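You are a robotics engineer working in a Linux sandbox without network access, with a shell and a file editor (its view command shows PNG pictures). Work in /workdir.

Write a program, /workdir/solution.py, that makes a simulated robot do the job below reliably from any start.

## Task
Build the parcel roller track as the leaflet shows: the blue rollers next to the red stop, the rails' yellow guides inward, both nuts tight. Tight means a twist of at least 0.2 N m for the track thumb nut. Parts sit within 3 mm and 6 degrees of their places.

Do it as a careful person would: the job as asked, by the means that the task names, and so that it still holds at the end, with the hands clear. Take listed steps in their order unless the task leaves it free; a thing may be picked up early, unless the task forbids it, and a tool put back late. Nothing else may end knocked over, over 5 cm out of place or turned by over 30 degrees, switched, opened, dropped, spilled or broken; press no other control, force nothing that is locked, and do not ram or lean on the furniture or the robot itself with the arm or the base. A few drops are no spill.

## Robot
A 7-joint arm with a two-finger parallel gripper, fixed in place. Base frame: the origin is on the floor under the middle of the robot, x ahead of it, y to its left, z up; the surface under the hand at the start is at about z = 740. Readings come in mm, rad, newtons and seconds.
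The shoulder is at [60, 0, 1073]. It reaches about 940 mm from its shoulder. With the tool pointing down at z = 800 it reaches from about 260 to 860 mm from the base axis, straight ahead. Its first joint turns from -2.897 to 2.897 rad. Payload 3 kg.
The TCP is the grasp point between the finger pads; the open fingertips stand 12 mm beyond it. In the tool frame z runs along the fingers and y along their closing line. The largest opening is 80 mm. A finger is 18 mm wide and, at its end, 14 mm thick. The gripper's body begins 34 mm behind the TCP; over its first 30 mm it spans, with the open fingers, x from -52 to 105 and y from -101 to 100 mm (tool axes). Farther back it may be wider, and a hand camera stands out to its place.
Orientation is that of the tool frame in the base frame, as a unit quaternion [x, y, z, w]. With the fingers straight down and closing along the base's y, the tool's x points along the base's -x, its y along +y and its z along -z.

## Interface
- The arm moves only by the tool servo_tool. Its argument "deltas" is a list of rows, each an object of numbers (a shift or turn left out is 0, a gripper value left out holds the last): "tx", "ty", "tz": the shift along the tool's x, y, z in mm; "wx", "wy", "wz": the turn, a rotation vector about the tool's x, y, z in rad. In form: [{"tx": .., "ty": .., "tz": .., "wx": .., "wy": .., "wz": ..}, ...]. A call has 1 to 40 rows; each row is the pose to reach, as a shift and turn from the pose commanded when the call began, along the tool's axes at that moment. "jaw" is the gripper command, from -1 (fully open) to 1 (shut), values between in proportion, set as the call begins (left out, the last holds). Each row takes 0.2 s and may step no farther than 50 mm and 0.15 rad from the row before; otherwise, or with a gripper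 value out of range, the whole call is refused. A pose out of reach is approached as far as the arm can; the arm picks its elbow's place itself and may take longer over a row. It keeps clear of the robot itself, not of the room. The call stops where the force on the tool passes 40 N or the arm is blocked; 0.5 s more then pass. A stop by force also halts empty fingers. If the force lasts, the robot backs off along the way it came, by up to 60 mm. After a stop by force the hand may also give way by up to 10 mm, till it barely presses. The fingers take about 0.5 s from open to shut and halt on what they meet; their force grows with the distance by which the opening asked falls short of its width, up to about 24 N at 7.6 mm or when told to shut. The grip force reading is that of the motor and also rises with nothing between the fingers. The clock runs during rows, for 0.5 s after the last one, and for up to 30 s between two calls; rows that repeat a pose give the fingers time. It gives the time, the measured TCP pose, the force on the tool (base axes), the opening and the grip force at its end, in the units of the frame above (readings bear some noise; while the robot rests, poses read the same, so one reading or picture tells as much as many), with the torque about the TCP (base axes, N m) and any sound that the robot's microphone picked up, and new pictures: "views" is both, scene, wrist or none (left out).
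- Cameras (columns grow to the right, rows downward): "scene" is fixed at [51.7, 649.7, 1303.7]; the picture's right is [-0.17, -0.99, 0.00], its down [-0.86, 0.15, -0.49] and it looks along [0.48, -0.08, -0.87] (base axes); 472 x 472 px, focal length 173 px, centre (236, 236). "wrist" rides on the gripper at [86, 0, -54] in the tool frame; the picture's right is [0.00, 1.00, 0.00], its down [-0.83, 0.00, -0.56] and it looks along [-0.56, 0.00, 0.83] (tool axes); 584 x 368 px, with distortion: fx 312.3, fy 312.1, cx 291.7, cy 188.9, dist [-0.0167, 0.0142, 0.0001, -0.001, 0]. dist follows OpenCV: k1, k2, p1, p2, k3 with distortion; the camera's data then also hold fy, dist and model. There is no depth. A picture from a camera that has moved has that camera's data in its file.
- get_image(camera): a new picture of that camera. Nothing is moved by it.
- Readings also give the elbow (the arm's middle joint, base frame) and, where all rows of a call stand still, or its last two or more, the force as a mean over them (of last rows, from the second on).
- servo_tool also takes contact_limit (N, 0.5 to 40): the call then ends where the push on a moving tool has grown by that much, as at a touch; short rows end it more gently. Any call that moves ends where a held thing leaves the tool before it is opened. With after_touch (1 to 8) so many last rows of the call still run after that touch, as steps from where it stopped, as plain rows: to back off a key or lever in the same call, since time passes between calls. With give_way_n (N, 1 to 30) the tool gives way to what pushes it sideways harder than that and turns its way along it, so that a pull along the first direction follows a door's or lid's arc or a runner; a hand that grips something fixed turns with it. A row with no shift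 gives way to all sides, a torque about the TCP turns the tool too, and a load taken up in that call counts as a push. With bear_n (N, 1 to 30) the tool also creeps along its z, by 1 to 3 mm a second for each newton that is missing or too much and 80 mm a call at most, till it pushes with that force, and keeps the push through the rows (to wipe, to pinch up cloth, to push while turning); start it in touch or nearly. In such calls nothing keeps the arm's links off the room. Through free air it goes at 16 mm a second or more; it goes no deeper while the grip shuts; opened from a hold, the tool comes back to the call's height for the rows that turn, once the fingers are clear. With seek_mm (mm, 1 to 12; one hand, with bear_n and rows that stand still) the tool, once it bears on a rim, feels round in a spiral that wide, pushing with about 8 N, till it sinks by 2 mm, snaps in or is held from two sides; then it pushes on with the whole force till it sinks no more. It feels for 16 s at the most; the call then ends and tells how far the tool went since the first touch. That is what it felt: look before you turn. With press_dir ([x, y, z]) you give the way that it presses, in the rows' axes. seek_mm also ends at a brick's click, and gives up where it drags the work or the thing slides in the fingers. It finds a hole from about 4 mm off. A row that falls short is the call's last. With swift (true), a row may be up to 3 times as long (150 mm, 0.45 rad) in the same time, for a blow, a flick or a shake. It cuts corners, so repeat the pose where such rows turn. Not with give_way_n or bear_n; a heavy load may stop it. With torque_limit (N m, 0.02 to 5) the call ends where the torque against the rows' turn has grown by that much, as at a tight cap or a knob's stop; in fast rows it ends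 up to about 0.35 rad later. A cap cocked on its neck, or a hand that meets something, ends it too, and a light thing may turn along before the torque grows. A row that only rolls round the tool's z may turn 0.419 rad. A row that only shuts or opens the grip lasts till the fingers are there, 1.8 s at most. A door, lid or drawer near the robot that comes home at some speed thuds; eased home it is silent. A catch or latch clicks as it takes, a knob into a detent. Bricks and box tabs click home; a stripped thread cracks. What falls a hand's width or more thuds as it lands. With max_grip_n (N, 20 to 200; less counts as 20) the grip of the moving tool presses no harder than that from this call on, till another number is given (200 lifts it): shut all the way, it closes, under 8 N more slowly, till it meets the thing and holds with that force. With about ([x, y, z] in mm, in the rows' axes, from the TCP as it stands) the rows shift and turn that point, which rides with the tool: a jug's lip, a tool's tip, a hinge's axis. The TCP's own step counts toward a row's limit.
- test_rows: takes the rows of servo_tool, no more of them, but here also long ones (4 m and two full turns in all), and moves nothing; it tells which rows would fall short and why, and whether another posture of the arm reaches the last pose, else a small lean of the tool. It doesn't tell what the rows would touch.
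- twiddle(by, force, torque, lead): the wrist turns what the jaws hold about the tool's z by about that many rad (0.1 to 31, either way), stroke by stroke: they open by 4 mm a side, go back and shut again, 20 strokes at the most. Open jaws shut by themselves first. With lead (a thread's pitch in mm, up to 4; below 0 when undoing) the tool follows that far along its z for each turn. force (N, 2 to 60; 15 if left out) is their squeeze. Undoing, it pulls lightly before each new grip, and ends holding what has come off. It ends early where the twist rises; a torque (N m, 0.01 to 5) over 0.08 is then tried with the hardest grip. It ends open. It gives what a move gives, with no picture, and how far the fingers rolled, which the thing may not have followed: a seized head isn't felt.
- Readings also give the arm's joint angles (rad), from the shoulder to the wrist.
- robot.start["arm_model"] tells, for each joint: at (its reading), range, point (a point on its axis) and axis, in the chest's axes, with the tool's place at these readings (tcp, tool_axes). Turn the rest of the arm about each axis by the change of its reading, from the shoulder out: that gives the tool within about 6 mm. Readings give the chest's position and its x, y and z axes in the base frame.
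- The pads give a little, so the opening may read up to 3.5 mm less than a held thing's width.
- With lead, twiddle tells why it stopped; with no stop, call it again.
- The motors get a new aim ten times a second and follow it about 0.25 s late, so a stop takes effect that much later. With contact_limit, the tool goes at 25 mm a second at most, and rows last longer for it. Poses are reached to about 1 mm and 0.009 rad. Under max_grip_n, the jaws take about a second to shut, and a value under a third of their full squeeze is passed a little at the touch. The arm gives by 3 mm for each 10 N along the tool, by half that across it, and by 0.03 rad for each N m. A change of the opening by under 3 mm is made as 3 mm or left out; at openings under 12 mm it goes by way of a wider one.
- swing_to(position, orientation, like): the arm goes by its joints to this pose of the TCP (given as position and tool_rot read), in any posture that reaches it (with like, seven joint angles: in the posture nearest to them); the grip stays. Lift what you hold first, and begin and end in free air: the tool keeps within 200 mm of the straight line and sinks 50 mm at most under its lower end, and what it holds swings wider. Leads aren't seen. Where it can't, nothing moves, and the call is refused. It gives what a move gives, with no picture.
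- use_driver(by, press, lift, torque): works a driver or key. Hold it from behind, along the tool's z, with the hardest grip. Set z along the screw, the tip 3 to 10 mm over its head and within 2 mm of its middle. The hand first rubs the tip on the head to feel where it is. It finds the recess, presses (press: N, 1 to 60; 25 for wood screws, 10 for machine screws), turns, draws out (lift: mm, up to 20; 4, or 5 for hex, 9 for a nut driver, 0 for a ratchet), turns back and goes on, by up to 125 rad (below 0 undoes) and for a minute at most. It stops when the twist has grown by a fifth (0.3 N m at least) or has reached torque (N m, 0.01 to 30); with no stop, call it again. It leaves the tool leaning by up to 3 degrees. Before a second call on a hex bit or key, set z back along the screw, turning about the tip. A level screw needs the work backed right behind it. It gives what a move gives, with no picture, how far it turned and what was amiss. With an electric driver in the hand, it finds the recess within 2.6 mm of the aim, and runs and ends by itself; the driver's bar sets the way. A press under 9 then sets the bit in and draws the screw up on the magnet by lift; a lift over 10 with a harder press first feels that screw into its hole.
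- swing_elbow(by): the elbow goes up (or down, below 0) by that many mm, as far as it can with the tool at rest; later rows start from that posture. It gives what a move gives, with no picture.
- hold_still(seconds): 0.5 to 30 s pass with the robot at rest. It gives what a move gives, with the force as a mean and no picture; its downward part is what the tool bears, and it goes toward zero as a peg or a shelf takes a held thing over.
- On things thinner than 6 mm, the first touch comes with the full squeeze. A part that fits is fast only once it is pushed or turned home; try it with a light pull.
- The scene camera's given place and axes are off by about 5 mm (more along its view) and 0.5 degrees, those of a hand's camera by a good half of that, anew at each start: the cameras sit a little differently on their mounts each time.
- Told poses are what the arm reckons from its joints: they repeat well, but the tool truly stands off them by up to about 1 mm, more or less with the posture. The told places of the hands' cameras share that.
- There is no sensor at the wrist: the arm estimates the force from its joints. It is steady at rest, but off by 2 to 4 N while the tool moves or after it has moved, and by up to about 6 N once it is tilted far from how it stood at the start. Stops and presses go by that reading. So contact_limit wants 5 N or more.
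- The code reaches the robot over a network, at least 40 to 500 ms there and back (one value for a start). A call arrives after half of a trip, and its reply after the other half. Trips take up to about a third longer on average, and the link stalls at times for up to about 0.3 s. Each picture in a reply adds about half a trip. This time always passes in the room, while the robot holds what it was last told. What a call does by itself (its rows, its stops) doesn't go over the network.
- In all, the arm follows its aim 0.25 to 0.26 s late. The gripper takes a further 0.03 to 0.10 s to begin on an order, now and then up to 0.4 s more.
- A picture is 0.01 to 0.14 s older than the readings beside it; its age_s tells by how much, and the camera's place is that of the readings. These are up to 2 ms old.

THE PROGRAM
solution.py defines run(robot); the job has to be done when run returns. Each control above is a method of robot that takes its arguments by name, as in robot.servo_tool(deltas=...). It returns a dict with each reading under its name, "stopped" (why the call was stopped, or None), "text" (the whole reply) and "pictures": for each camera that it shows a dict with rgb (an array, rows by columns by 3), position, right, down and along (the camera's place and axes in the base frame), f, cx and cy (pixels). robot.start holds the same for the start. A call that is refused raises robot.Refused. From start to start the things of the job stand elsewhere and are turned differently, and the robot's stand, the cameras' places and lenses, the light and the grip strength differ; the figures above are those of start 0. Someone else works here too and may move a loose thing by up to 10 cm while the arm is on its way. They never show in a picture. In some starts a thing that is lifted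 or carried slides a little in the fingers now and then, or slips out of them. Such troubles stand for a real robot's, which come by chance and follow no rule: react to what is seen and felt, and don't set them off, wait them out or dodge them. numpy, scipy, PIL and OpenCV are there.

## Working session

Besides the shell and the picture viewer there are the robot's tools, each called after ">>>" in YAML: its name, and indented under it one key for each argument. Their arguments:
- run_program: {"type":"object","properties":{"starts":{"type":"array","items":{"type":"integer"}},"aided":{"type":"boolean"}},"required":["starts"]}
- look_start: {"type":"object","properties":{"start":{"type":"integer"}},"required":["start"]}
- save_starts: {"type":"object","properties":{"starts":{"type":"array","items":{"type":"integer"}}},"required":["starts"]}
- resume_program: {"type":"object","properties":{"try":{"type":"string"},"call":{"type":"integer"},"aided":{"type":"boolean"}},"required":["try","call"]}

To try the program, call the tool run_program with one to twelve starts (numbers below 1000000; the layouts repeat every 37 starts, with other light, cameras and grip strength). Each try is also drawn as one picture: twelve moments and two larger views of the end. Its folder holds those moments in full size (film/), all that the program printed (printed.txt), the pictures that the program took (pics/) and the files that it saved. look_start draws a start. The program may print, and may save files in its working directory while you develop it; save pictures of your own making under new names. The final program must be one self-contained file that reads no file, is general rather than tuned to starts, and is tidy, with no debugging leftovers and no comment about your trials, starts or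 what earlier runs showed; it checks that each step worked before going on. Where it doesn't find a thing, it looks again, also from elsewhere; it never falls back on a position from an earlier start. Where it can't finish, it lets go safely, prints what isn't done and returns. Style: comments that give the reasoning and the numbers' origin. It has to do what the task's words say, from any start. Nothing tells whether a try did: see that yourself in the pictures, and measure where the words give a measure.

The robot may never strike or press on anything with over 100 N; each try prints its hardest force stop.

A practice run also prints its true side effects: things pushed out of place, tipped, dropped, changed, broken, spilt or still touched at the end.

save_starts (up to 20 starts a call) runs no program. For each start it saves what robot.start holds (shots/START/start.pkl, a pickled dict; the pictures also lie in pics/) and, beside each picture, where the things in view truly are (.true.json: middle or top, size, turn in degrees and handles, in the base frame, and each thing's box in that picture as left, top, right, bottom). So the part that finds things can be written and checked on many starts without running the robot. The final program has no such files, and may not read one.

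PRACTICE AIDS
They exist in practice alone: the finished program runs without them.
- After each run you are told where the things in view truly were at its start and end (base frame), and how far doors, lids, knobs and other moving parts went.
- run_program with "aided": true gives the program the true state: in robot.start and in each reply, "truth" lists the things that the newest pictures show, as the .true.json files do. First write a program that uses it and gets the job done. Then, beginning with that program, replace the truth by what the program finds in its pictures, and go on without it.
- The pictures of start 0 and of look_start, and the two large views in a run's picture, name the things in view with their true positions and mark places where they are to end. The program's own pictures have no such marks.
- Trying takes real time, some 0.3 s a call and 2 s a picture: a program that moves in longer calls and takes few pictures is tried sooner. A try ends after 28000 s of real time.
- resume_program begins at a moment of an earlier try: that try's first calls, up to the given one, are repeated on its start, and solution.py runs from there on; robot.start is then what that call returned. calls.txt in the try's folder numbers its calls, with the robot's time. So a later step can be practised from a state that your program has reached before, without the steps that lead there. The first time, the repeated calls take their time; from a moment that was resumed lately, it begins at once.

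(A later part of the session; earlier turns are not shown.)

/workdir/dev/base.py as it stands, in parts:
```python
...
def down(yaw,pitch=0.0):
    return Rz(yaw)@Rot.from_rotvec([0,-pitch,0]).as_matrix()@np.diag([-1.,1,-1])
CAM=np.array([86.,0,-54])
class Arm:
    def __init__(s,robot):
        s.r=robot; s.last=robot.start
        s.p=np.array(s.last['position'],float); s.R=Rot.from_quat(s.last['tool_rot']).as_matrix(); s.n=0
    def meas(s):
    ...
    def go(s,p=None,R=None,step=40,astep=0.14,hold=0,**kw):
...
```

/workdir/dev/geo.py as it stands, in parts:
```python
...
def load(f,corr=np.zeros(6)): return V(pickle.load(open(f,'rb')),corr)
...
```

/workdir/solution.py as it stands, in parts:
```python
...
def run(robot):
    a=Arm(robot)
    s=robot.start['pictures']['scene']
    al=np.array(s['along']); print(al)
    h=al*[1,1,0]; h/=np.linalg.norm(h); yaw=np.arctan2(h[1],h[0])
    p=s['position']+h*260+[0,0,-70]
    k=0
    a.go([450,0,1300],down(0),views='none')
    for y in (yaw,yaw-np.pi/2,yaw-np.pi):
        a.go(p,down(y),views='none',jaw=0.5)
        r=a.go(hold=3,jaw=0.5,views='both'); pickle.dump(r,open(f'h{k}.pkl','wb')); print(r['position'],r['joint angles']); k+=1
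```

View /workdir/tmp/m.png

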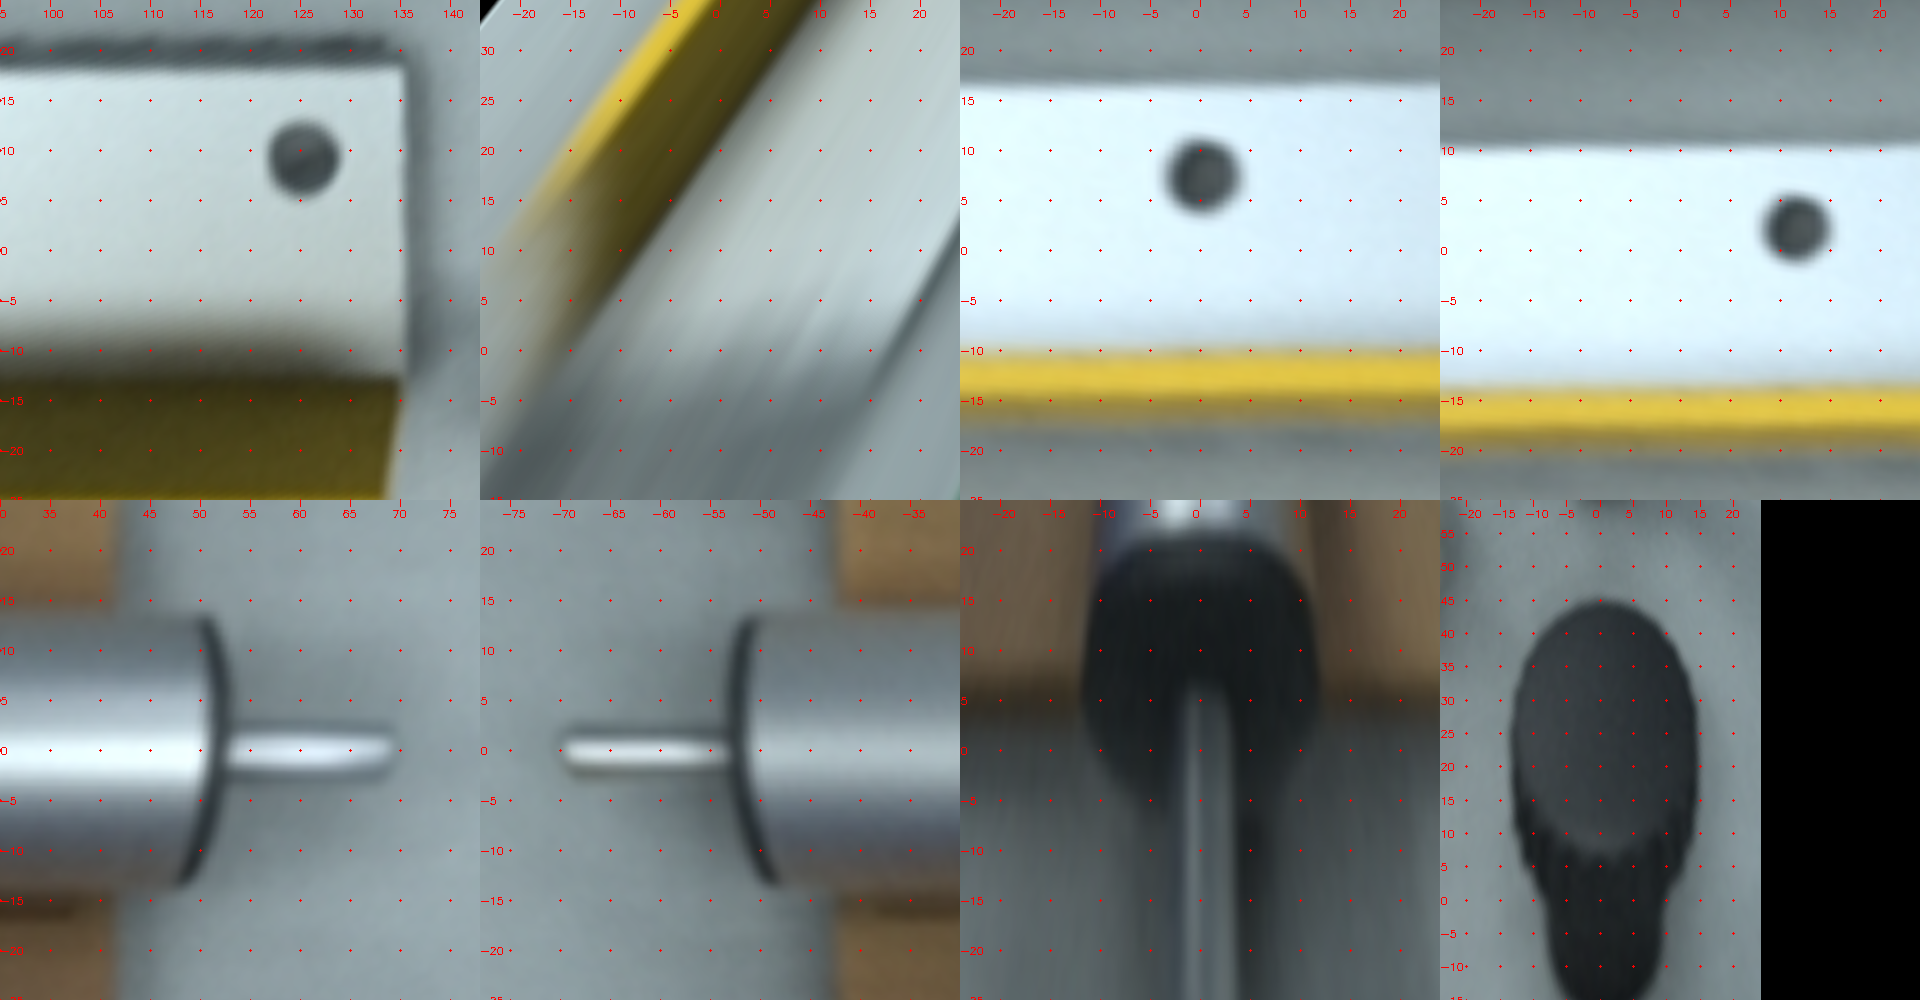

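```bash
cd /workdir; mkdir -p src; cat > src/s0_head.py <<'E'
"""Builds the parcel roller track in the order of its leaflet.

    1     the frame stands on the table
    2, 3  five bearing blocks into the far wall, five into the wall with the label
    4, 5  three steel rollers, then two blue ones at the end with the socket
    6     the red stop into its socket
    7     two rails onto the pins, their yellow guides inward
    8     two thumb nuts onto the studs, tight

Everything is found with the hand camera, by fitting the edges of a model of
each part to the picture. Lengths are in mm, angles in rad. A pose is a 4 x 4
matrix that takes a part's own coordinates to the robot's base frame.
"""
from functools import cached_property
from itertools import product

import cv2
import numpy as np
from scipy.ndimage import gaussian_filter1d
from scipy.optimize import least_squares
from scipy.spatial.transform import Rotation

X, Y, Z = np.eye(3)
DEG = np.pi / 180


# ---------------------------------------------------------------- poses

def pose_of(place=(0, 0, 0), axes=None):
    pose = np.eye(4)
    pose[:3, 3] = place
    if axes is not None:
        pose[:3, :3] = axes
    return pose


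def turn(vector):
    """The rotation matrix of a rotation vector."""
    return cv2.Rodrigues(np.asarray(vector, float))[0]


def turn_vector(axes):
    return Rotation.from_matrix(axes).as_rotvec()


def apply(pose, points):
    return np.asarray(points, float) @ pose[:3, :3].T + pose[:3, 3]


def inverse(pose):
    return pose_of(-pose[:3, :3].T @ pose[:3, 3], pose[:3, :3].T)


def shifted(pose, by):
    return pose_of(pose[:3, 3] + by, pose[:3, :3])


def nudged(pose, twist, axes=np.eye(3)):
    """The pose shifted by twist[:3] and turned on the spot by twist[3:], along the given axes."""
    return pose_of(pose[:3, 3] + axes @ twist[:3], turn(axes @ twist[3:]) @ pose[:3, :3])


def norm(vector):
    return float(np.linalg.norm(vector))


def unit(vectors):
    return vectors / np.maximum(np.linalg.norm(vectors, axis=-1, keepdims=True), 1e-9)


def heading(vector):
    return float(np.arctan2(vector[1], vector[0]))


def level(angle):
    """The level unit vector with this heading."""
    return np.array([np.cos(angle), np.sin(angle), 0.0])


def wrapped(angle, period=2 * np.pi):
    return (angle + period / 2) % period - period / 2


def angle_between(a, b):
    return float(np.arccos(np.clip(unit(a) @ unit(b), -1, 1)))


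E
cat > src/s1_shapes.py <<'E'
# ---------------------------------------------------------------- shapes

class Shape:
    """A rigid body: the edges that show in a picture, and the solids that hide things."""

    def __init__(self, step):
        self.step = step                  # spacing of the sample points on its edges
        self.points = np.zeros((0, 3))
        self.tangents = np.zeros((0, 3))
        self.boxes = []                   # (low corner, high corner)
        self.drums = []                   # (middle, radius, half length), all along z

    def spaced(self, a, b):
        """Points along a straight edge, short of its corners, and their direction."""
        a, b = np.array(a, float), np.array(b, float)
        count = max(1, round(norm(b - a) / self.step) - 1)
        share = np.arange(1, count + 1)[:, None] / (count + 1)
        return a + share * (b - a), np.tile(unit(b - a), (count, 1))

    def add(self, points, tangents):
        self.points = np.vstack([self.points, points])
        self.tangents = np.vstack([self.tangents, tangents])

    def line(self, a, b):
        self.add(*self.spaced(a, b))

    def loop(self, corners):
        for a, b in zip(corners, corners[1:] + corners[:1]):
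            self.line(a, b)

    def rectangle(self, x, y, z):
        self.loop([(x[0], y[0], z), (x[1], y[0], z), (x[1], y[1], z), (x[0], y[1], z)])

    def circle(self, middle, radius):
        count = max(12, round(2 * np.pi * radius / self.step))
        spokes = np.array([level(2 * np.pi * k / count) for k in range(count)])
        self.add(middle + radius * spokes, np.cross(Z, spokes))

    def solid(self, x, y, z):
        self.boxes.append(tuple(np.sort(np.array([x, y, z], float), axis=1).T))

    def box(self, x, y, z):
        self.solid(x, y, z)
        for height in z:
            self.rectangle(x, y, height)
        for corner in product(x, y):
            self.line((*corner, z[0]), (*corner, z[1]))

    def drum(self, radius, z):
        self.drums.append((Z * np.mean(z), radius, abs(z[1] - z[0]) / 2))
        for height in z:
            self.circle(Z * height, radius)

    def hides(self, points, eye):
        """Which points lie behind this body as seen from eye (all in its own coordinates)."""
        skin = 0.15                       # so that a body does not hide its own surface
        ray = eye - points
        ray[np.abs(ray) < 1e-9] = 1e-9
        hidden = np.zeros(len(points), bool)
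        for low, high in self.boxes:
            a, b = (low + skin - points) / ray, (high - skin - points) / ray
            enter, leave = np.minimum(a, b).max(1), np.maximum(a, b).min(1)
            hidden |= np.maximum(enter, 0) < np.minimum(leave, 1)
        for middle, radius, half in self.drums:
            start = points - middle
            square = (ray[:, :2] ** 2).sum(1)
            nearest = -(start[:, :2] * ray[:, :2]).sum(1) / square
            inside = nearest ** 2 - ((start[:, :2] ** 2).sum(1) - (radius - skin) ** 2) / square
            chord = np.sqrt(np.maximum(inside, 0))
            a, b = (skin - half - start[:, 2]) / ray[:, 2], (half - skin - start[:, 2]) / ray[:, 2]
            enter = np.maximum(nearest - chord, np.minimum(a, b))
            leave = np.minimum(nearest + chord, np.maximum(a, b))
            hidden |= np.maximum(enter, 0) < np.minimum(leave, 1)
        return hidden

    def outline(self, eye):
        """The edge points and directions that show from eye, with the drums' contours."""
        pieces = [(self.points, self.tangents)]
        for middle, radius, half in self.drums:
            away = norm((eye - middle)[:2])
            if away > radius:
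                for side in (-1, 1):
                    rim = middle + radius * level(heading(eye - middle) + side * np.arccos(radius / away))
                    pieces.append(self.spaced(rim - half * Z, rim + half * Z))
        points, tangents = (np.vstack(part) for part in zip(*pieces))
        seen = ~self.hides(points, eye)
        return points[seen], tangents[seen]

    @cached_property
    def skin(self):
        """Points all over the solids, at most 4 mm apart, for working out clearances."""
        def spread(low, high):
            return np.linspace(low, high, int(np.ceil((high - low) / 4)) + 1)
        points = []
        for low, high in self.boxes:
            grid = np.array(list(product(*map(spread, low, high))))
            points.append(grid[(np.isclose(grid, low) | np.isclose(grid, high)).any(1)])
        for middle, radius, half in self.drums:
            rim = np.array([level(a) for a in spread(0, 2 * np.pi * radius) / radius]) * radius
            points += [middle + rim + Z * z for z in spread(-half, half)]
            points += [middle + rim * share + Z * z for share in (0.3, 0.65) for z in (-half, half)]
        return np.vstack(points)

    def distance(self, points):
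        """How far each point is from the solids; below zero inside them."""
        gaps = [np.maximum(low - points, points - high) for low, high in self.boxes]
        gaps += [np.c_[np.hypot(*(points - middle)[:, :2].T) - radius, np.abs(points[:, 2] - middle[2]) - half]
                 for middle, radius, half in self.drums]
        return np.min([np.linalg.norm(np.maximum(gap, 0), axis=1) + np.minimum(gap.max(1), 0)
                       for gap in gaps], axis=0)


E
cat > src/s3_vision.py <<'E'
# ---------------------------------------------------------------- pictures

class View:
    """One picture of the hand camera, with the camera's pose and the bodies known to be in the way."""

    def __init__(self, reply, mount):
        picture = reply["pictures"]["wrist"]
        self.rgb = np.asarray(picture["rgb"], np.float32)
        axes = np.array([picture["right"], picture["down"], picture["along"]]).T
        self.told = pose_of(picture["position"], Rotation.from_matrix(axes).as_matrix())
        self.pose = self.told @ mount
        self.focal = np.array([picture["f"], picture.get("fy", picture["f"])])
        self.centre = np.array([picture["cx"], picture["cy"]])
        self.lens = np.array(picture.get("dist", np.zeros(5)), float)
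        self.tool = tool_pose(reply)
        self.fingers = finger_shape(reply["width"], margin=1.0)
        self.screens = []                 # (shape, pose) of other bodies that may hide things

    @property
    def eye(self):
        return self.pose[:3, 3]

    def project(self, points, pose=None):
        """Pixels of points in the base frame; what is behind the camera lands far outside."""
        pose = self.pose if pose is None else pose
        seen = (points - pose[:3, 3]) @ pose[:3, :3]
        depth = np.maximum(seen[..., 2], 1e-3)
        x, y = np.clip(seen[..., 0] / depth, -2, 2), np.clip(seen[..., 1] / depth, -2, 2)
        k1, k2, p1, p2, k3 = self.lens
        r2 = x * x + y * y
        gain = 1 + r2 * (k1 + r2 * (k2 + r2 * k3))
        bent = np.stack([x * gain + 2 * p1 * x * y + p2 * (r2 + 2 * x * x),
                         y * gain + 2 * p2 * x * y + p1 * (r2 + 2 * y * y)], axis=-1)
        return bent * self.focal + self.centre

    def rays(self, pixels):
        matrix = np.array([[self.focal[0], 0, self.centre[0]], [0, self.focal[1], self.centre[1]], [0, 0, 1]])
        flat = cv2.undistortPoints(np.asarray(pixels, float).reshape(-1, 1, 2), matrix, self.lens).reshape(-1, 2)
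        return np.c_[flat, np.ones(len(flat))] @ self.pose[:3, :3].T

    def land(self, pixels, height):
        """Where the pixels' rays meet the level plane at this height."""
        rays = self.rays(pixels)
        return self.eye + rays * ((height - self.eye[2]) / np.minimum(rays[:, 2], -1e-3))[:, None]

    def inside(self, pixels, border=4):
        rows, columns = self.rgb.shape[:2]
        return ((pixels > border) & (pixels < np.array([columns, rows]) - 1 - border)).all(-1)

    def read(self, image, pixels):
        """The values of an image of this picture's size at the pixels nearest to those given."""
        rows, columns = self.rgb.shape[:2]
        whole = np.clip(np.rint(pixels), 0, [columns - 1, rows - 1]).astype(int)
        return image[whole[..., 1], whole[..., 0]]

    def shows(self, points):
        """Which points are in the picture and behind neither the fingers nor a known body."""
        shown = self.inside(self.project(points))
        for shape, pose in [(self.fingers, self.tool)] + self.screens:
            back = inverse(pose)
            shown &= ~shape.hides(apply(back, points), apply(back, self.eye))
        return shown

    def outline(self, shape, pose):
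        """A shape's edge points that show (own coordinates), their pixels and the edges' normals there."""
        points, tangents = shape.outline(apply(inverse(pose), self.eye))
        shown = self.shows(apply(pose, points))
        points, tangents = points[shown], tangents[shown]
        pixels = self.project(apply(pose, points))
        along = unit(self.project(apply(pose, points + 0.2 * tangents)) - pixels)
        return points, pixels, np.c_[-along[:, 1], along[:, 0]]

    @cached_property
    def channels(self):
        """Brightness and two colour differences. The cream blocks differ from the grey table
        by only 8 % in blue, but colour has little grain, so that difference counts double."""
        red, green, blue = np.moveaxis(self.rgb, 2, 0)
        return np.dstack([(red + green + blue) / 3, red + green - 2 * blue, (red - green) / 2])

    def edges_near(self, pixels, normals, reach):
        """For each pixel, how far along its normal the clearest edge within reach lies (nan: none)."""
        steps = np.arange(-np.ceil(2 * reach) - 5, np.ceil(2 * reach) + 6) / 2
        along = np.c_[normals[:, 1], -normals[:, 0]]
        spots = (pixels[:, None, None] + steps[None, :, None, None] * normals[:, None, None]
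                 + np.arange(-1, 2)[None, None, :, None] * along[:, None, None])
        spots = spots.reshape(len(pixels), -1, 2).astype(np.float32)
        strip = cv2.remap(self.channels, spots, None, cv2.INTER_CUBIC, borderMode=cv2.BORDER_REPLICATE)
        profile = strip.reshape(len(pixels), len(steps), 3, 3).mean(2)
        slope = 2 * np.linalg.norm(gaussian_filter1d(profile, 1.2, axis=1, order=1, mode="nearest"), axis=2)
        before, here, after = slope[:, 4:-6], slope[:, 5:-5], slope[:, 6:-4]
        steps = steps[5:-5]
        # An edge changes by over 2.5 % of the brightness per pixel; soft shadows and grain stay under that.
        floor = 0.8 + 0.02 * profile[:, :, 0].mean(1, keepdims=True)
        peaks = np.where((here >= before) & (here > after) & (here > floor), np.sqrt(here), 0)
        best = (peaks * np.exp(-0.5 * (steps / reach) ** 2)).argmax(1)
        pick = np.arange(len(pixels)), best
        bend = np.minimum(before[pick] - 2 * here[pick] + after[pick], -1e-6)
        offsets = steps[best] + 0.25 * (before[pick] - after[pick]) / bend
        return np.where(peaks[pick] > 0, offsets, np.nan)

    def match(self, shape, pose, reach):
        """Pairs a shape's edge points with edges in the picture: points, edge pixels, normals."""
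        points, pixels, normals = self.outline(shape, pose)
        if len(points) == 0:
            return points, pixels, normals
        offsets = self.edges_near(pixels, normals, reach)
        found = np.isfinite(offsets)
        return points[found], (pixels + offsets[:, None] * normals)[found], normals[found]

    def support(self, shape, pose):
        """The share of a shape's shown edge points that lie within 0.8 px of an edge, and their number."""
        _, pixels, normals = self.outline(shape, pose)
        if len(pixels) == 0:
            return 0.0, 0
        return float((np.abs(self.edges_near(pixels, normals, 1.0)) < 0.8).mean()), len(pixels)


def misfit(view, pairs, pose, camera=None):
    """How far, in pixels, each paired point lies from its edge."""
    points, pixels, normals = pairs
    return ((view.project(apply(pose, points), camera) - pixels) * normals).sum(1)


def solve(residuals, start, spread):
    """Robust least squares, with each unknown drawn lightly to zero on the scale of its spread."""
    def both(x):
        return np.r_[residuals(x * spread), 0.3 * x]
    return least_squares(both, start / spread, loss="cauchy", f_scale=0.5, max_nfev=12).x * spread


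def fit(views, shape, guess, spread, axes=np.eye(3), reaches=(4, 3, 2, 1.5, 1)):
    """Moves a shape until its edges lie on the pictures'. spread tells for three shifts and three
    turns along the axes how far off the guess may be; zero holds that one fixed."""
    spread = np.array(spread, float)
    free = spread > 0

    def moved(x):
        twist = np.zeros(6)
        twist[free] = x
        return nudged(guess, twist, axes)

    x = np.zeros(free.sum())
    for reach in reaches:
        pairs = [view.match(shape, moved(x), reach) for view in views]
        x = solve(lambda x: np.concatenate([misfit(*each, moved(x)) for each in zip(views, pairs)]),
                  x, spread[free])
    return moved(x)


E
cat > src/s2_parts.py <<'E'
def tool_pose(reply):
    return pose_of(reply["position"], Rotation.from_quat(reply["tool_rot"]).as_matrix())


def finger_shape(opening, margin=0.0):
    """Both fingers in the tool frame: 18 wide and 14 thick at the pads, then flaring to 27."""
    shape = Shape(4)
    for side in (-1, 1):
        for inner, outer, z in ((0, 14, (-6, 12)), (8, 19, (-12, -6)), (11, 24, (-18, -12)), (13, 27, (-34, -18))):
            shape.solid((-9 - margin, 9 + margin),
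                        side * (opening / 2 + np.array([inner - margin, outer + margin])),
                        (z[0], z[1] + margin))
    return shape

E
cat > dev/lib.py <<'E'
import pickle,glob,os,sys
_src=''.join(open(f).read() for f in sorted(glob.glob('/workdir/src/s*.py')))
exec(compile(_src,'solution','exec'))
def overlay(v,items,sc=2,crop=None):
    im=cv2.resize(v.rgb[:,:,::-1].astype('u1'),None,fx=sc,fy=sc,interpolation=cv2.INTER_CUBIC)
    for sh,po in items:
        _,px,n=v.outline(sh,po)
        if not len(px): continue
        off=v.edges_near(px,n,1.0)
        for u,o in zip((px+0.5)*sc-0.5,off):
            cv2.circle(im,(int(round(u[0])),int(round(u[1]))),1 if sc>2 else 0,(0,255,0) if abs(o)<0.8 else (255,0,255),-1)
    if crop is not None:
        c=((v.project(np.array(crop[0],float))+0.5)*sc).astype(int); h=crop[1]
        im=cv2.copyMakeBorder(im,h,h,h,h,0); c=np.clip(c,0,[im.shape[1]-2*h,im.shape[0]-2*h]); im=im[c[1]:c[1]+2*h,c[0]:c[0]+2*h]
    return im
def grid(ims,cols,out='/workdir/tmp/m.png'):
    ims=list(ims)
    while len(ims)%cols: ims.append(np.zeros_like(ims[0]))
    cv2.imwrite(out,np.vstack([np.hstack(ims[i:i+cols]) for i in range(0,len(ims),cols)]))
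E
cat > dev/base2.py <<'E'
def run(robot):
    a=Arm(robot)
    T=robot.start['truth']
    k=[0]
    def view(target,yaw,dist,pitch=0,name=None,zmin=830):
        R=down(np.radians(yaw),np.radians(pitch))
        along=R@np.array([-0.56,0,0.83])
        c=np.array(target,float)-along*dist
        p=c-R@CAM; p[2]=max(p[2],zmin)
        r=a.go(p,R,hold=2,views='wrist')
        pickle.dump(r,open(f'v{k[0]:02d}_{name}.pkl','wb')); k[0]+=1
        return r
    a.go([380,450,1000],down(np.radians(45)),views='none')
    f=[t for t in T if t['name']=='track frame'][0]; c=np.array(f['centre'],float); y=f['yaw']
    view(c,y+90,300,-15,'frame')
    view(c,y+90,220,0,'frame')
    view(c,y+135,220,0,'frame')
    view(c,y+180,220,0,'frame')
    view(c,y+225,220,0,'frame')
    view(c,y+135,260,-10,'frame')
    view(c,y+45,220,0,'frame')
    view(c,y+10,220,0,'frame')
    things={}
    for tgt,name in (([480,330,750],'parts'),([540,450,750],'parts'),([210,470,750],'rail'),([120,720,760],'roller')):
        for yaw in (45,110):
            r=view(tgt,yaw,260,-8,name)
            for t in r['truth']: things[(t['name'],tuple(t['centre']))]=t
    for nm,n in (('steel roller',1),('guide rail',1),('red end stop',1),('track thumb nut',1),('bearing block',1)):
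        ts=sorted([t for t in things.values() if t['name']==nm],key=lambda t:np.hypot(*t['centre'][:2]))[:n]
        for t in ts:
            for yaw in (0,60,120,180):
                view(t['centre'],yaw,170,0,nm.split()[-1],zmin=835)
E
cat dev/base.py dev/base2.py > solution.py
```

```text
(no output)
```

>>> run_program:
  starts: [0,5,7,10]
  aided: true

```text
start 0: the program ran to its end; ended at 107 s after 37 calls; force stops 0; side effects: none; picture: runs/009_start0/film.png
truly, at the start (base frame, mm): track frame middle [350.0, 570.0, 769.0], turned -43.0 degrees; bearing block middle [310.0, 284.0, 751.0], turned -42.0 degrees; bearing block middle [383.0, 243.0, 751.0], turned -43.0 degrees; bearing block middle [546.0, 221.0, 751.0], turned -63.0 degrees; bearing block middle [335.0, 368.0, 751.0], turned -68.0 degrees; bearing block middle [414.0, 321.0, 751.0], turned -24.0 degrees; bearing block middle [403.0, 211.0, 751.0], turned -54.0 degrees; bearing block middle [505.0, 432.0, 751.0], turned -35.0 degrees; bearing block middle [532.0, 394.0, 751.0], turned -53.0 degrees; bearing block middle [565.0, 427.0, 751.0], turned -65.0 degrees; bearing block middle [429.0, 370.0, 751.0], turned -38.0 degrees; steel roller middle [124.0, 719.0, 759.0], turned 40.0 degrees; steel roller middle [167.0, 755.0, 759.0], turned 40.0 degrees; steel roller middle [253.0, 827.0, 759.0], turned 40.0 degrees; blue brake roller middle [81.0, 683.0, 759.0], turned 40.0 degrees; blue brake roller middle [210.0, 791.0, 759.0], turned 40.0 degrees
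truly, at the end (base frame, mm): track frame middle [350.0, 570.0, 769.0], turned -43.0 degrees; bearing block middle [310.0, 284.0, 751.0], turned -42.0 degrees; bearing block middle [383.0, 243.0, 751.0], turned -43.0 degrees; bearing block middle [335.0, 368.0, 751.0], turned -68.0 degrees; bearing block middle [414.0, 321.0, 751.0], turned -24.0 degrees; bearing block middle [403.0, 211.0, 751.0], turned -54.0 degrees; steel roller middle [124.0, 719.0, 759.0], turned 40.0 degrees; steel roller middle [167.0, 755.0, 759.0], turned 40.0 degrees; steel roller middle [253.0, 827.0, 759.0], turned 40.0 degrees; blue brake roller middle [81.0, 683.0, 759.0], turned 40.0 degrees; blue brake roller middle [210.0, 791.0, 759.0], turned 40.0 degrees; guide rail middle [180.0, 449.0, 751.0], turned -52.0 degrees; guide rail middle [237.0, 500.0, 751.0], turned -45.0 degrees; red end stop middle [522.0, 339.0, 771.0], turned 49.0 degrees; track thumb nut middle [529.0, 625.0, 756.0], turned -31.0 degrees; track thumb nut middle [583.0, 360.0, 756.0], turned -41.0 degrees
STOP None ['out of reach, approached as far as the arm can: row 21 (row 21: joint 7 at its end (1 is at the shoulder); short by 12.0 mm and 0.157 rad)']
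STOP None ['out of reach, approached as far as the arm can: row 1 (row 1: joint 7 at its end (1 is at the shoulder); short by 4.0 mm and 0.14 rad)']
STOP None ['out of reach, approached as far as the arm can: row 1 (row 1: joint 7 at its end (1 is at the shoulder); short by 3.0 mm and 0.14 rad)']

start 5: the program ran to its end; ended at 114 s after 37 calls; force stops 0; side effects: none; picture: runs/009_start5/film.png
truly, at the start (base frame, mm): track frame middle [337.0, 590.0, 769.0], turned -43.0 degrees; bearing block middle [326.0, 314.0, 751.0], turned -31.0 degrees; bearing block middle [552.0, 270.0, 751.0], turned -40.0 degrees; bearing block middle [350.0, 337.0, 751.0], turned -66.0 degrees; bearing block middle [394.0, 325.0, 751.0], turned -52.0 degrees; bearing block middle [522.0, 248.0, 751.0], turned -42.0 degrees; bearing block middle [400.0, 378.0, 751.0], turned -52.0 degrees; bearing block middle [516.0, 447.0, 751.0], turned -65.0 degrees; bearing block middle [478.0, 321.0, 751.0], turned -37.0 degrees; bearing block middle [478.0, 436.0, 751.0], turned -68.0 degrees; steel roller middle [15.0, 678.0, 759.0], turned 33.0 degrees; steel roller middle [62.0, 709.0, 759.0], turned 33.0 degrees; steel roller middle [157.0, 769.0, 759.0], turned 33.0 degrees; blue brake roller middle [-32.0, 648.0, 759.0], turned 33.0 degrees; blue brake roller middle [110.0, 739.0, 759.0], turned 33.0 degrees; guide rail middle [131.0, 460.0, 751.0], turned -46.0 degrees
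truly, at the end (base frame, mm): track frame middle [337.0, 590.0, 769.0], turned -43.0 degrees; bearing block middle [276.0, 327.0, 751.0], turned -13.0 degrees; bearing block middle [326.0, 314.0, 751.0], turned -31.0 degrees; bearing block middle [350.0, 337.0, 751.0], turned -66.0 degrees; steel roller middle [15.0, 678.0, 759.0], turned 33.0 degrees; steel roller middle [62.0, 709.0, 759.0], turned 33.0 degrees; steel roller middle [157.0, 769.0, 759.0], turned 33.0 degrees; blue brake roller middle [-32.0, 648.0, 759.0], turned 33.0 degrees; blue brake roller middle [110.0, 739.0, 759.0], turned 33.0 degrees; guide rail middle [131.0, 460.0, 751.0], turned -46.0 degrees; guide rail middle [231.0, 460.0, 751.0], turned -41.0 degrees; red end stop middle [537.0, 354.0, 771.0], turned 52.0 degrees; track thumb nut middle [584.0, 520.0, 756.0], turned -54.0 degrees; track thumb nut middle [611.0, 422.0, 756.0], turned -64.0 degrees; hand scanner middle [564.0, 140.0, 751.0], turned -43.0 degrees; battery cover middle [654.0, 265.0, 746.0], turned -45.0 degrees
STOP None ['out of reach, approached as far as the arm can: row 16 (row 16: joint 7 at its end (1 is at the shoulder); short by 3.0 mm and 0.017 rad)']
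STOP None ['out of reach, approached as far as the arm can: row 1 (row 1: joint 7 at its end (1 is at the shoulder); short by 7.0 mm and 0.122 rad)']
STOP None ['out of reach, approached as far as the arm can: row 1 (row 1: joint 7 at its end (1 is at the shoulder); short by 6.0 mm and 0.14 rad)']

start 7: the program ran to its end; ended at 107 s after 37 calls; force stops 0; side effects: none; picture: runs/009_start7/film.png
truly, at the start (base frame, mm): track frame middle [349.0, 575.0, 769.0], turned -48.0 degrees; bearing block middle [332.0, 322.0, 751.0], turned -19.0 degrees; bearing block middle [295.0, 348.0, 751.0], turned -33.0 degrees; bearing block middle [413.0, 242.0, 751.0], turned -8.0 degrees; bearing block middle [274.0, 323.0, 751.0], turned -50.0 degrees; bearing block middle [321.0, 285.0, 751.0], turned -49.0 degrees; bearing block middle [347.0, 243.0, 751.0], turned -39.0 degrees; bearing block middle [521.0, 432.0, 751.0], turned -23.0 degrees; bearing block middle [363.0, 293.0, 751.0], turned -65.0 degrees; bearing block middle [594.0, 391.0, 751.0], turned -17.0 degrees; bearing block middle [420.0, 361.0, 751.0], turned -18.0 degrees; steel roller middle [29.0, 681.0, 759.0], turned 33.0 degrees; steel roller middle [77.0, 711.0, 759.0], turned 33.0 degrees; steel roller middle [171.0, 772.0, 759.0], turned 33.0 degrees; blue brake roller middle [-18.0, 651.0, 759.0], turned 33.0 degrees; blue brake roller middle [124.0, 741.0, 759.0], turned 33.0 degrees
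truly, at the end (base frame, mm): track frame middle [349.0, 575.0, 769.0], turned -48.0 degrees; bearing block middle [332.0, 322.0, 751.0], turned -19.0 degrees; bearing block middle [295.0, 348.0, 751.0], turned -33.0 degrees; bearing block middle [274.0, 323.0, 751.0], turned -50.0 degrees; bearing block middle [321.0, 285.0, 751.0], turned -49.0 degrees; bearing block middle [347.0, 243.0, 751.0], turned -39.0 degrees; bearing block middle [521.0, 432.0, 751.0], turned -23.0 degrees; bearing block middle [363.0, 293.0, 751.0], turned -65.0 degrees; bearing block middle [594.0, 391.0, 751.0], turned -17.0 degrees; steel roller middle [29.0, 681.0, 759.0], turned 33.0 degrees; steel roller middle [77.0, 711.0, 759.0], turned 33.0 degrees; steel roller middle [171.0, 772.0, 759.0], turned 33.0 degrees; blue brake roller middle [-18.0, 651.0, 759.0], turned 33.0 degrees; blue brake roller middle [124.0, 741.0, 759.0], turned 33.0 degrees; guide rail middle [179.0, 466.0, 751.0], turned -42.0 degrees; guide rail middle [243.0, 483.0, 751.0], turned -45.0 degrees
STOP None ['out of reach, approached as far as the arm can: row 17 (row 17: joint 7 at its end (1 is at the shoulder); short by 15.0 mm and 0.14 rad)']
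STOP None ['out of reach, approached as far as the arm can: row 1 (row 1: joint 7 at its end (1 is at the shoulder); short by 7.0 mm and 0.14 rad)']
STOP None ['out of reach, approached as far as the arm can: row 1 (row 1: joint 7 at its end (1 is at the shoulder); short by 5.0 mm and 0.14 rad)']
STOP None ['out of reach, approached as far as the arm can: row 15 (row 15: joint 7 at its end (1 is at the shoulder); short by 4.0 mm and 0.14 rad)']
STOP None ['out of reach, approached as far as the arm can: row 1 (row 1: joint 7 at its end (1 is at the shoulder); short by 2.0 mm and 0.14 rad)']
STOP None ['out of reach, approached as far as the arm can: row 17 (row 17: joint 7 at its end (1 is at the shoulder); short by 6.0 mm and 0.052 rad)']
STOP None ['out of reach, approached as far as the arm can: row 1 (row 1: joint 7 at its end (1 is at the shoulder); short by 7.0 mm and 0.14 rad)']
STOP None ['out of reach, approached as far as the arm can: row 1 (row 1: joint 7 at its end (1 is at the shoulder); short by 4.0 mm and 0.14 rad)']

start 10: the program ran to its end; ended at 72 s after 25 calls; force stops 0; side effects: none; picture: runs/009_start10/film.png
truly, at the start (base frame, mm): track frame middle [372.0, 603.0, 769.0], turned -57.0 degrees; bearing block middle [331.0, 268.0, 751.0], turned -21.0 degrees; bearing block middle [301.0, 304.0, 751.0], turned -71.0 degrees; bearing block middle [505.0, 231.0, 751.0], turned -74.0 degrees; bearing block middle [368.0, 303.0, 751.0], turned -63.0 degrees; bearing block middle [328.0, 357.0, 751.0], turned -78.0 degrees; bearing block middle [400.0, 329.0, 751.0], turned -45.0 degrees; bearing block middle [484.0, 383.0, 751.0], turned -43.0 degrees; bearing block middle [441.0, 370.0, 751.0], turned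 -27.0 degrees; bearing block middle [477.0, 322.0, 751.0], turned -70.0 degrees; bearing block middle [465.0, 437.0, 751.0], turned -54.0 degrees; steel roller middle [62.0, 737.0, 759.0], turned 31.0 degrees; steel roller middle [110.0, 765.0, 759.0], turned 31.0 degrees; steel roller middle [206.0, 822.0, 759.0], turned 31.0 degrees; blue brake roller middle [13.0, 708.0, 759.0], turned 31.0 degrees; blue brake roller middle [158.0, 794.0, 759.0], turned 31.0 degrees
truly, at the end (base frame, mm): track frame middle [372.0, 603.0, 769.0], turned -57.0 degrees; bearing block middle [394.0, 231.0, 751.0], turned -21.0 degrees; bearing block middle [301.0, 304.0, 751.0], turned -71.0 degrees; bearing block middle [505.0, 231.0, 751.0], turned -74.0 degrees; bearing block middle [368.0, 303.0, 751.0], turned -63.0 degrees; bearing block middle [328.0, 357.0, 751.0], turned -78.0 degrees; bearing block middle [400.0, 329.0, 751.0], turned -45.0 degrees; bearing block middle [484.0, 383.0, 751.0], turned -43.0 degrees; bearing block middle [441.0, 370.0, 751.0], turned -27.0 degrees; bearing block middle [477.0, 322.0, 751.0], turned -70.0 degrees; bearing block middle [465.0, 437.0, 751.0], turned -54.0 degrees; steel roller middle [62.0, 737.0, 759.0], turned 31.0 degrees; steel roller middle [110.0, 765.0, 759.0], turned 31.0 degrees; steel roller middle [206.0, 822.0, 759.0], turned 31.0 degrees; blue brake roller middle [13.0, 708.0, 759.0], turned 31.0 degrees; blue brake roller middle [158.0, 794.0, 759.0], turned 31.0 degrees
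```

```bash
cd /workdir; cat > tmp/q.py <<'E'
exec(open('dev/lib.py').read())
def frame(g):
    L,Yo,Yi,py,pl,pw,sx,sl,sw,sz,il,iw,fz=g; s=Shape(5)
    for k in(-1,1):
        s.rectangle((-L,L),(k*Yi,k*Yo),28); s.solid((-L,L),(k*Yi,k*Yo),(0,28))
        for x in(-100,-50,0,50,100): s.rectangle((x-pl,x+pl),(k*py-pw,k*py+pw),28)
        for x in(-125,0,125): s.solid((x-6,x+6),(k*81-6,k*81+6),(28,58))
        s.line((-L,k*Yi,fz),(L,k*Yi,fz)); s.line((k*L,-Yi,fz),(k*L,Yi,fz))
    s.rectangle((sx-sl,sx+sl),(-sw,sw),sz); s.rectangle((sx-il,sx+il),(-iw,iw),sz); s.solid((sx-sl,sx+sl),(-sw,sw),(0,sz))
    return s
def block(g):
    L,W,H,a,b,c,d=g; s=Shape(1.6)
    pr=[(-L,0),(L,0),(L,H),(a,H),(b,c),(b,d),(-b,d),(-b,c),(-a,H),(-L,H)]
    for y in(-W,W): s.loop([(x,y,z) for x,z in pr])
    for x,z in pr: s.line((x,-W,z),(x,W,z))
    s.solid((-L,L),(-W,W),(0,d))
    for k in(-1,1): s.solid((k*b,k*L),(-W,W),(0,c)); s.solid((k*a,k*L),(-W,W),(0,H))
    return s
def stop(g):
    s=Shape(3); s.box((-g[0],g[0]),(-g[1],g[1]),(0,g[2])); return s
def nut(g):
    s=Shape(2); s.drum(g[0],(0,g[1])); s.drum(g[2],(g[1],g[3])); return s
def rail(g):
    L,y0,y1,y2,t,H,r,hx=g; s=Shape(4.1)
    s.rectangle((-L,L),(y1,y2),t); s.rectangle((-L,L),(y0,y1),H); s.solid((-L,L),(y0,y2),(0,t)); s.solid((-L,L),(y0,y1),(0,H)); s.line((-L,y0,0),(L,y0,0))
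    for x in(-hx,0,hx): s.circle(np.array([x,0,t]),r)
    return s
def roller(g):
    s=Shape(3); s.drum(g[0],(-g[1],g[1])); s.drum(g[2],(-g[3],g[3])); return s
def parfit(make,g0,groups,mounts=None,reaches=(5,3,2,1.5,1,1)):
    # groups: list of (views,pose,freemask)
    g0=np.array(g0,float); ng=len(g0); xs=np.zeros(ng+sum(sum(f) for _,_,f in groups)+(6*len(groups) if mounts else 0))
    def unpack(x):
        k=ng; P=[];M=[]
        for _,p,f in groups:
            t=np.zeros(6); t[np.array(f,bool)]=x[k:k+sum(f)]; k+=sum(f); t[3:]*=0.01; P.append(nudged(p,t))
            if mounts: t=x[k:k+6]*[1,1,1,.01,.01,.01]; k+=6; M.append(nudged(np.eye(4),t))
            else: M.append(None)
        return P,M
    for reach in reaches:
        g=g0+xs[:ng]; sh=make(g); P,M=unpack(xs); obs=[]
        for (vs,_,_),p,m in zip(groups,P,M):
            o=[]
            for v in vs:
                if m is not None: v.pose=v.told@m
                pts,pix,n=v.match(sh,p,reach)
                eye=apply(inverse(p),v.eye)
                def allpts(s):
                    s.hides=lambda a,b:np.zeros(len(a),bool); return s.outline(eye)[0]
                A=allpts(make(g)); idx=[np.argmin(((A-q)**2).sum(1)) for q in pts]
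                D=[]
                for j in range(ng):
                    for e in (1e-3,-1e-3):
                        B=allpts(make(g+e*np.eye(ng)[j]))
                        if len(B)==len(A): break
                    D.append((B-A)[idx]/e)
                o.append((pts,np.array(D),pix,n))
            obs.append(o)
        x0=xs.copy()
        def res(x):
            P,M=unpack(x); out=[]
            for (vs,_,_),p,m,o in zip(groups,P,M,obs):
                for v,(pts,D,pix,n) in zip(vs,o):
                    if len(pts): out.append(misfit(v,(pts+np.tensordot(x[:ng]-x0[:ng],D,1),pix,n),p,None if m is None else v.told@m))
            return np.r_[np.concatenate(out),x*0.1]
        r=least_squares(res,xs,loss='cauchy',f_scale=0.4); xs=r.x
    print(make.__name__,(g0+xs[:ng]).round(2).tolist(),'med',np.median(abs(r.fun)).round(2))
    return g0+xs[:ng],*unpack(xs)
S=(0,5,7,10); R={s:[(f.split('_')[-1][:-4],pickle.load(open(f,'rb'))) for f in sorted(glob.glob(f'runs/009_start{s}/v*.pkl'))] for s in S}
def tp(t,z=740): return pose_of([*t['centre'][:2],z],turn(Z*t['yaw']*DEG))
groups=[]
for s in S:
    t=[t for t in R[s][0][1]['truth'] if t['name']=='track frame'][0]
    groups.append(([View(r,np.eye(4)) for n,r in R[s] if n=='frame'],tp(t),[1,1,0,0,0,1]))
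g,P,M=parfit(frame,[140,88,53.5,64,11.1,7.1,130,10.3,34.4,26,8.2,31.3,4],groups,True)
for p,m,gr in zip(P,M,groups):
    print((p[:3,3]-gr[1][:3,3]).round(2),m[:3,3].round(2),(turn_vector(m[:3,:3])/DEG).round(2))
    for v in gr[0]: v.pose=v.told@m
    print('  per view',[(fit([v],frame(g),p,[3,3,3,0,0,.02],reaches=(1.5,1))[:3,3]-p[:3,3]).round(1).tolist() for v in gr[0]])
pickle.dump(dict(zip(S,M)),open('tmp/mounts.pkl','wb'))
ims=[]
for nm,full,make,g0,free in (('block','bearing block',block,[10,6,21,5.3,3,18,13],[1,1,0,0,0,1]),('stop','red end stop',stop,[7,30,62],[1,1,0,0,0,1]),('nut','track thumb nut',nut,[8,18,13,31],[1,1,0,0,0,0]),('rail','guide rail',rail,[135,-25,-21,9,3,21,3.6,125],[1,1,0,0,0,1]),('roller','steel roller',roller,[13,51,2.5,69.5],[1,1,1,0,0,1])):
    groups=[]
    for s,m in zip(S,M):
        rs=[r for n,r in R[s] if n==nm]
        if not rs: continue
        ts=[t for r in rs for t in r['truth'] if t['name']==full]
        t=min(ts,key=lambda t:norm(np.array(t['centre'][:2])-rs[0]['position'][:2]))
        p=tp(t)
        if nm=='rail': p=p@pose_of([0,8,0])
        if nm=='roller': p=tp(t,759)@pose_of(axes=turn(X*np.pi/2))
        vs=[View(r,m) for r in rs if any(q['centre']==t['centre'] for q in r['truth'])]
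        if vs: groups.append((vs,p,free))
    g,P,_=parfit(make,g0,groups,reaches=(3,3,2,1.5,1,1))
    print([(p[:3,3]-gr[1][:3,3]).round(1).tolist() for p,gr in zip(P,groups)])
    for k in (0,1): ims.append(overlay(groups[k][0][k],[(make(g),P[k])],4 if nm in('block','nut') else 2,(P[k][:3,3]+Z*(30 if nm=='stop' else 12),190)))
grid(ims,5)
E
time python3 tmp/q.py
```

```text
frame [141.57, 87.98, 53.39, 63.97, 11.19, 7.18, 129.49, 10.43, 34.47, 25.97, 8.39, 31.31, 4.01] med 0.17
[ 0.06 -0.    0.  ] [-1.27  0.02  2.24] [-0.07  0.25 -0.15]
  per view [[0.2, 0.1, -0.1], [-0.1, -0.2, 0.1], [-0.0, 0.1, 0.1], [-0.3, 0.2, -0.1], [0.1, -0.1, -0.2], [-0.0, -0.1, 0.1], [0.1, 0.1, -0.3], [0.4, -0.4, 0.0]]
[0.56 0.16 0.  ] [ 0.01 -0.21 -0.78] [0.06 0.28 0.36]
  per view [[0.1, 0.0, 0.0], [0.0, -0.2, -0.1], [-0.1, -0.1, 0.1], [0.1, 0.0, 0.1], [-0.0, 0.0, 0.1], [-0.1, -0.0, 0.2], [0.2, 0.1, -0.0], [0.2, -0.2, -0.6]]
[ 0.24 -0.57  0.  ] [-0.6  -0.53  6.62] [ 0.07  0.21 -0.22]
  per view [[0.0, -0.2, 0.2], [-0.0, 0.1, -0.1], [0.0, 0.1, 0.1], [-0.1, 0.1, -0.0], [-0.1, 0.1, -0.0], [-0.0, -0.2, 0.1], [0.0, -0.1, 0.0], [0.1, -0.1, 0.1]]
[-1.26  0.26  0.  ] [-0.93  1.58  2.99] [-0.25 -0.08  0.01]
  per view [[-0.2, -0.1, -0.0], [-0.0, -0.1, -0.1], [0.1, 0.1, -0.1], [0.0, 0.3, 0.0], [-0.0, -0.2, 0.2], [0.0, 0.1, -0.1], [-0.3, 0.4, 0.0], [0.2, -0.2, 0.2]]
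block [10.07, 6.03, 20.12, 5.2, 3.37, 16.79, 11.99] med 0.29
[[0.6, -0.5, 0.0], [-0.5, 0.1, 0.0], [0.4, -0.7, 0.0], [-0.7, -0.3, 0.0]]Traceback (most recent call last):
  File "/workdir/tmp/q.py", line 88, in <module>
    t=min(ts,key=lambda t:norm(np.array(t['centre'][:2])-rs[0]['position'][:2]))
ValueError: min() iterable argument is empty

real	0m15.260s
user	0m23.250s
sys	0m0.428s
```

View /workdir/tmp/m.png

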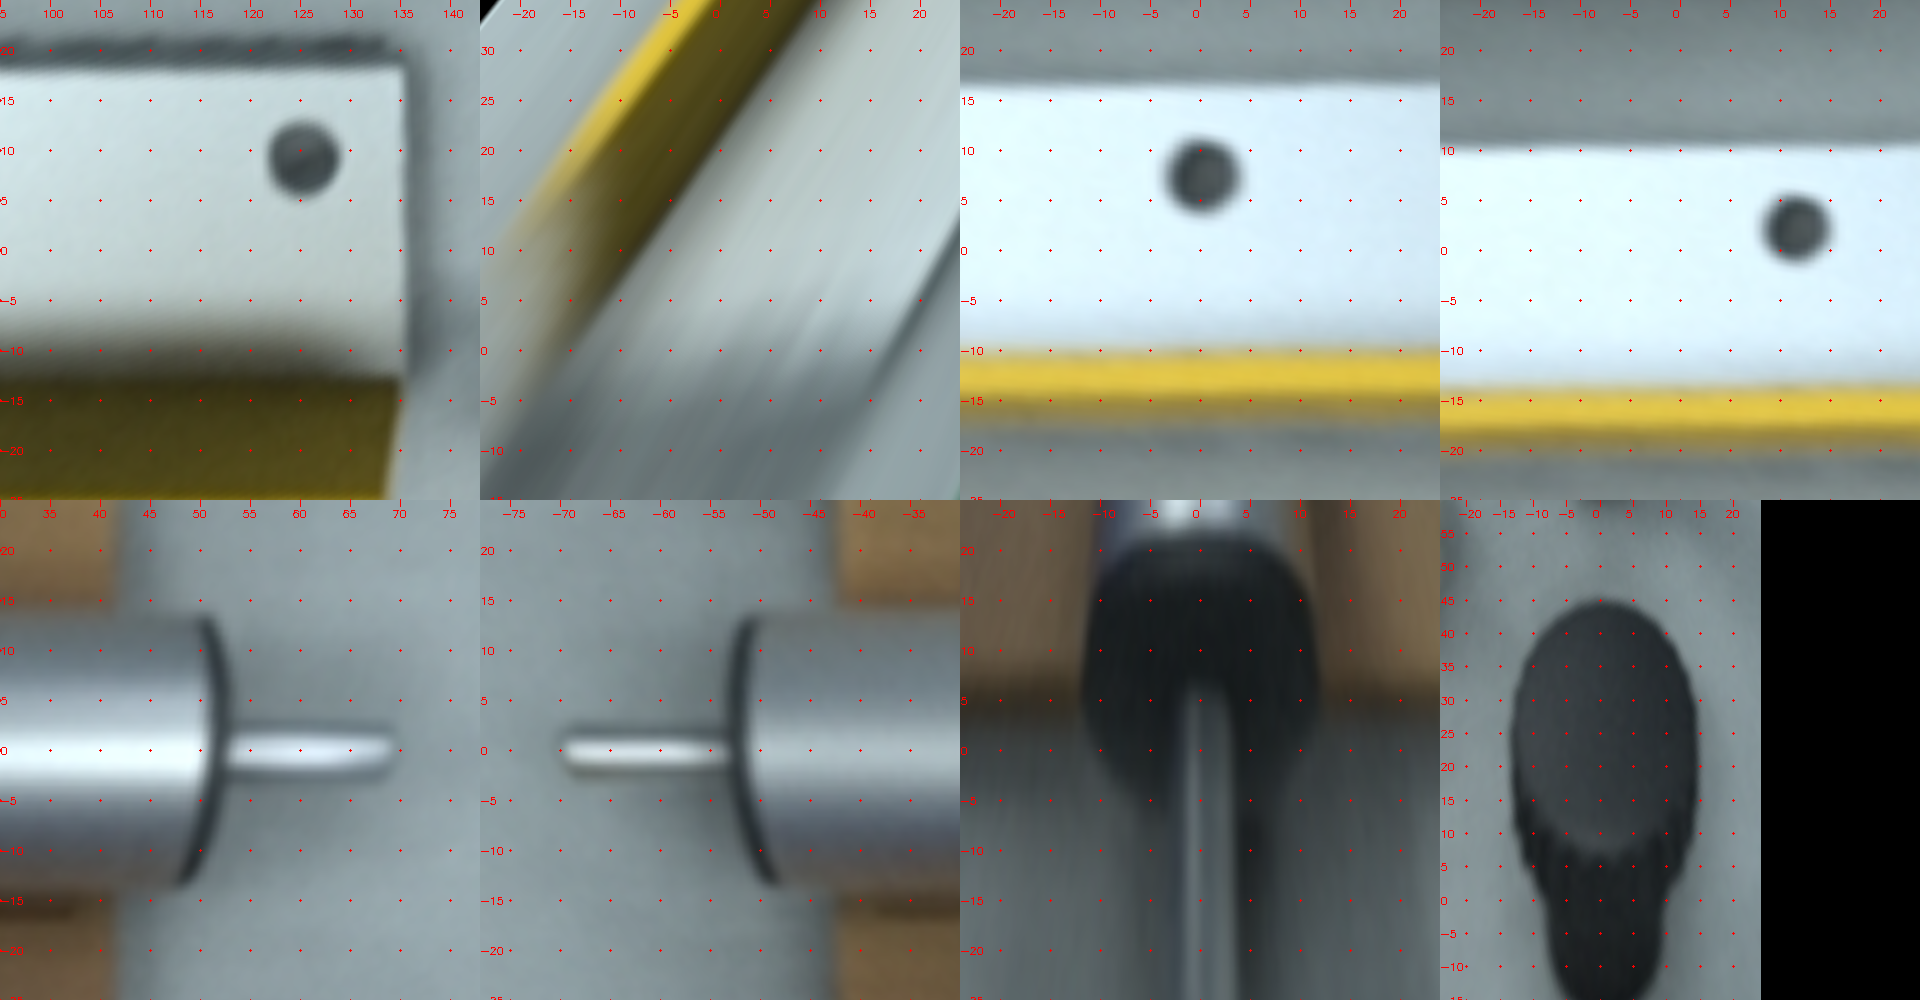

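```bash
cd /workdir; python3 - <<'E'
s=open('tmp/q.py').read()
i=s.index("S=(0,5,7,10)")
open('dev/parfit.py','w').write(s[:i]+"""S=(0,5,7,10); R={s:[(f.split('_')[-1][:-4],pickle.load(open(f,'rb'))) for f in sorted(glob.glob(f'runs/009_start{s}/v*.pkl'))] for s in S}
def tp(t,z=740): return pose_of([*t['centre'][:2],z],turn(Z*t['yaw']*DEG))
""")
E
cat > tmp/q.py <<'E'
exec(open('dev/parfit.py').read())
ims=[]
for s in S:
    t=[t for t in R[s][0][1]['truth'] if t['name']=='track frame'][0]
    gr=([View(r,np.eye(4)) for n,r in R[s] if n=='frame'],tp(t),[1,1,0,0,0,1])
    g,P,M=parfit(frame,[140,88,53.5,64,11.1,7.1,130,10.3,34.4,26,8.2,31.3,4],[gr],True,reaches=(6,5,3,2,1.5,1,1))
    m=M[0]; v=gr[0][0]
    print((P[0][:3,3]-gr[1][:3,3]).round(2),m[:3,3].round(2),(turn_vector(m[:3,:3])/DEG).round(2),'cam in tool',(inverse(v.tool)@v.told@m)[:3,3].round(1),v.focal,v.centre)
    for v in gr[0]: v.pose=v.told@m
    ims.append(overlay(gr[0][1],[(frame(g),P[0])],1.5))
grid(ims,2)
E
time python3 tmp/q.py
```

```text
frame [141.49, 87.89, 53.32, 63.92, 11.03, 7.05, 129.51, 10.44, 34.53, 25.78, 8.2, 31.13, 4.11] med 0.18
[0.03 0.01 0.  ] [-1.33 -0.01  2.42] [-0.08  0.27 -0.16] cam in tool [ 85.2  -2.3 -51.3] [312.3 312.1] [291.7 188.9]
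frame [141.51, 87.95, 53.35, 63.95, 11.11, 7.11, 129.48, 10.43, 34.48, 25.97, 8.4, 31.19, 4.03] med 0.17
[0.54 0.18 0.  ] [-0.01 -0.19 -0.7 ] [0.06 0.29 0.36] cam in tool [ 86.2  -0.6 -54.3] [312.3 312.1] [291.7 188.9]
frame [141.69, 88.03, 53.45, 64.01, 11.29, 7.25, 127.9, 9.36, 32.51, 28.58, 9.36, 32.51, 3.94] med 0.12
[ 0.26 -0.59  0.  ] [-0.25 -0.63  6.51] [ 0.05  0.12 -0.05] cam in tool [ 82.7  -1.1 -47.5] [312.3 312.1] [291.7 188.9]
frame [141.43, 87.99, 53.42, 63.96, 11.26, 7.29, 128.39, 9.47, 34.4, 26.24, 9.47, 34.4, 4.0] med 0.18
[-1.25  0.23  0.  ] [-0.82  1.68  2.94] [-0.23 -0.11  0.05] cam in tool [ 83.7  -0.4 -51.7] [312.3 312.1] [291.7 188.9]
real	0m10.465s
user	0m17.201s
sys	0m0.116s
```

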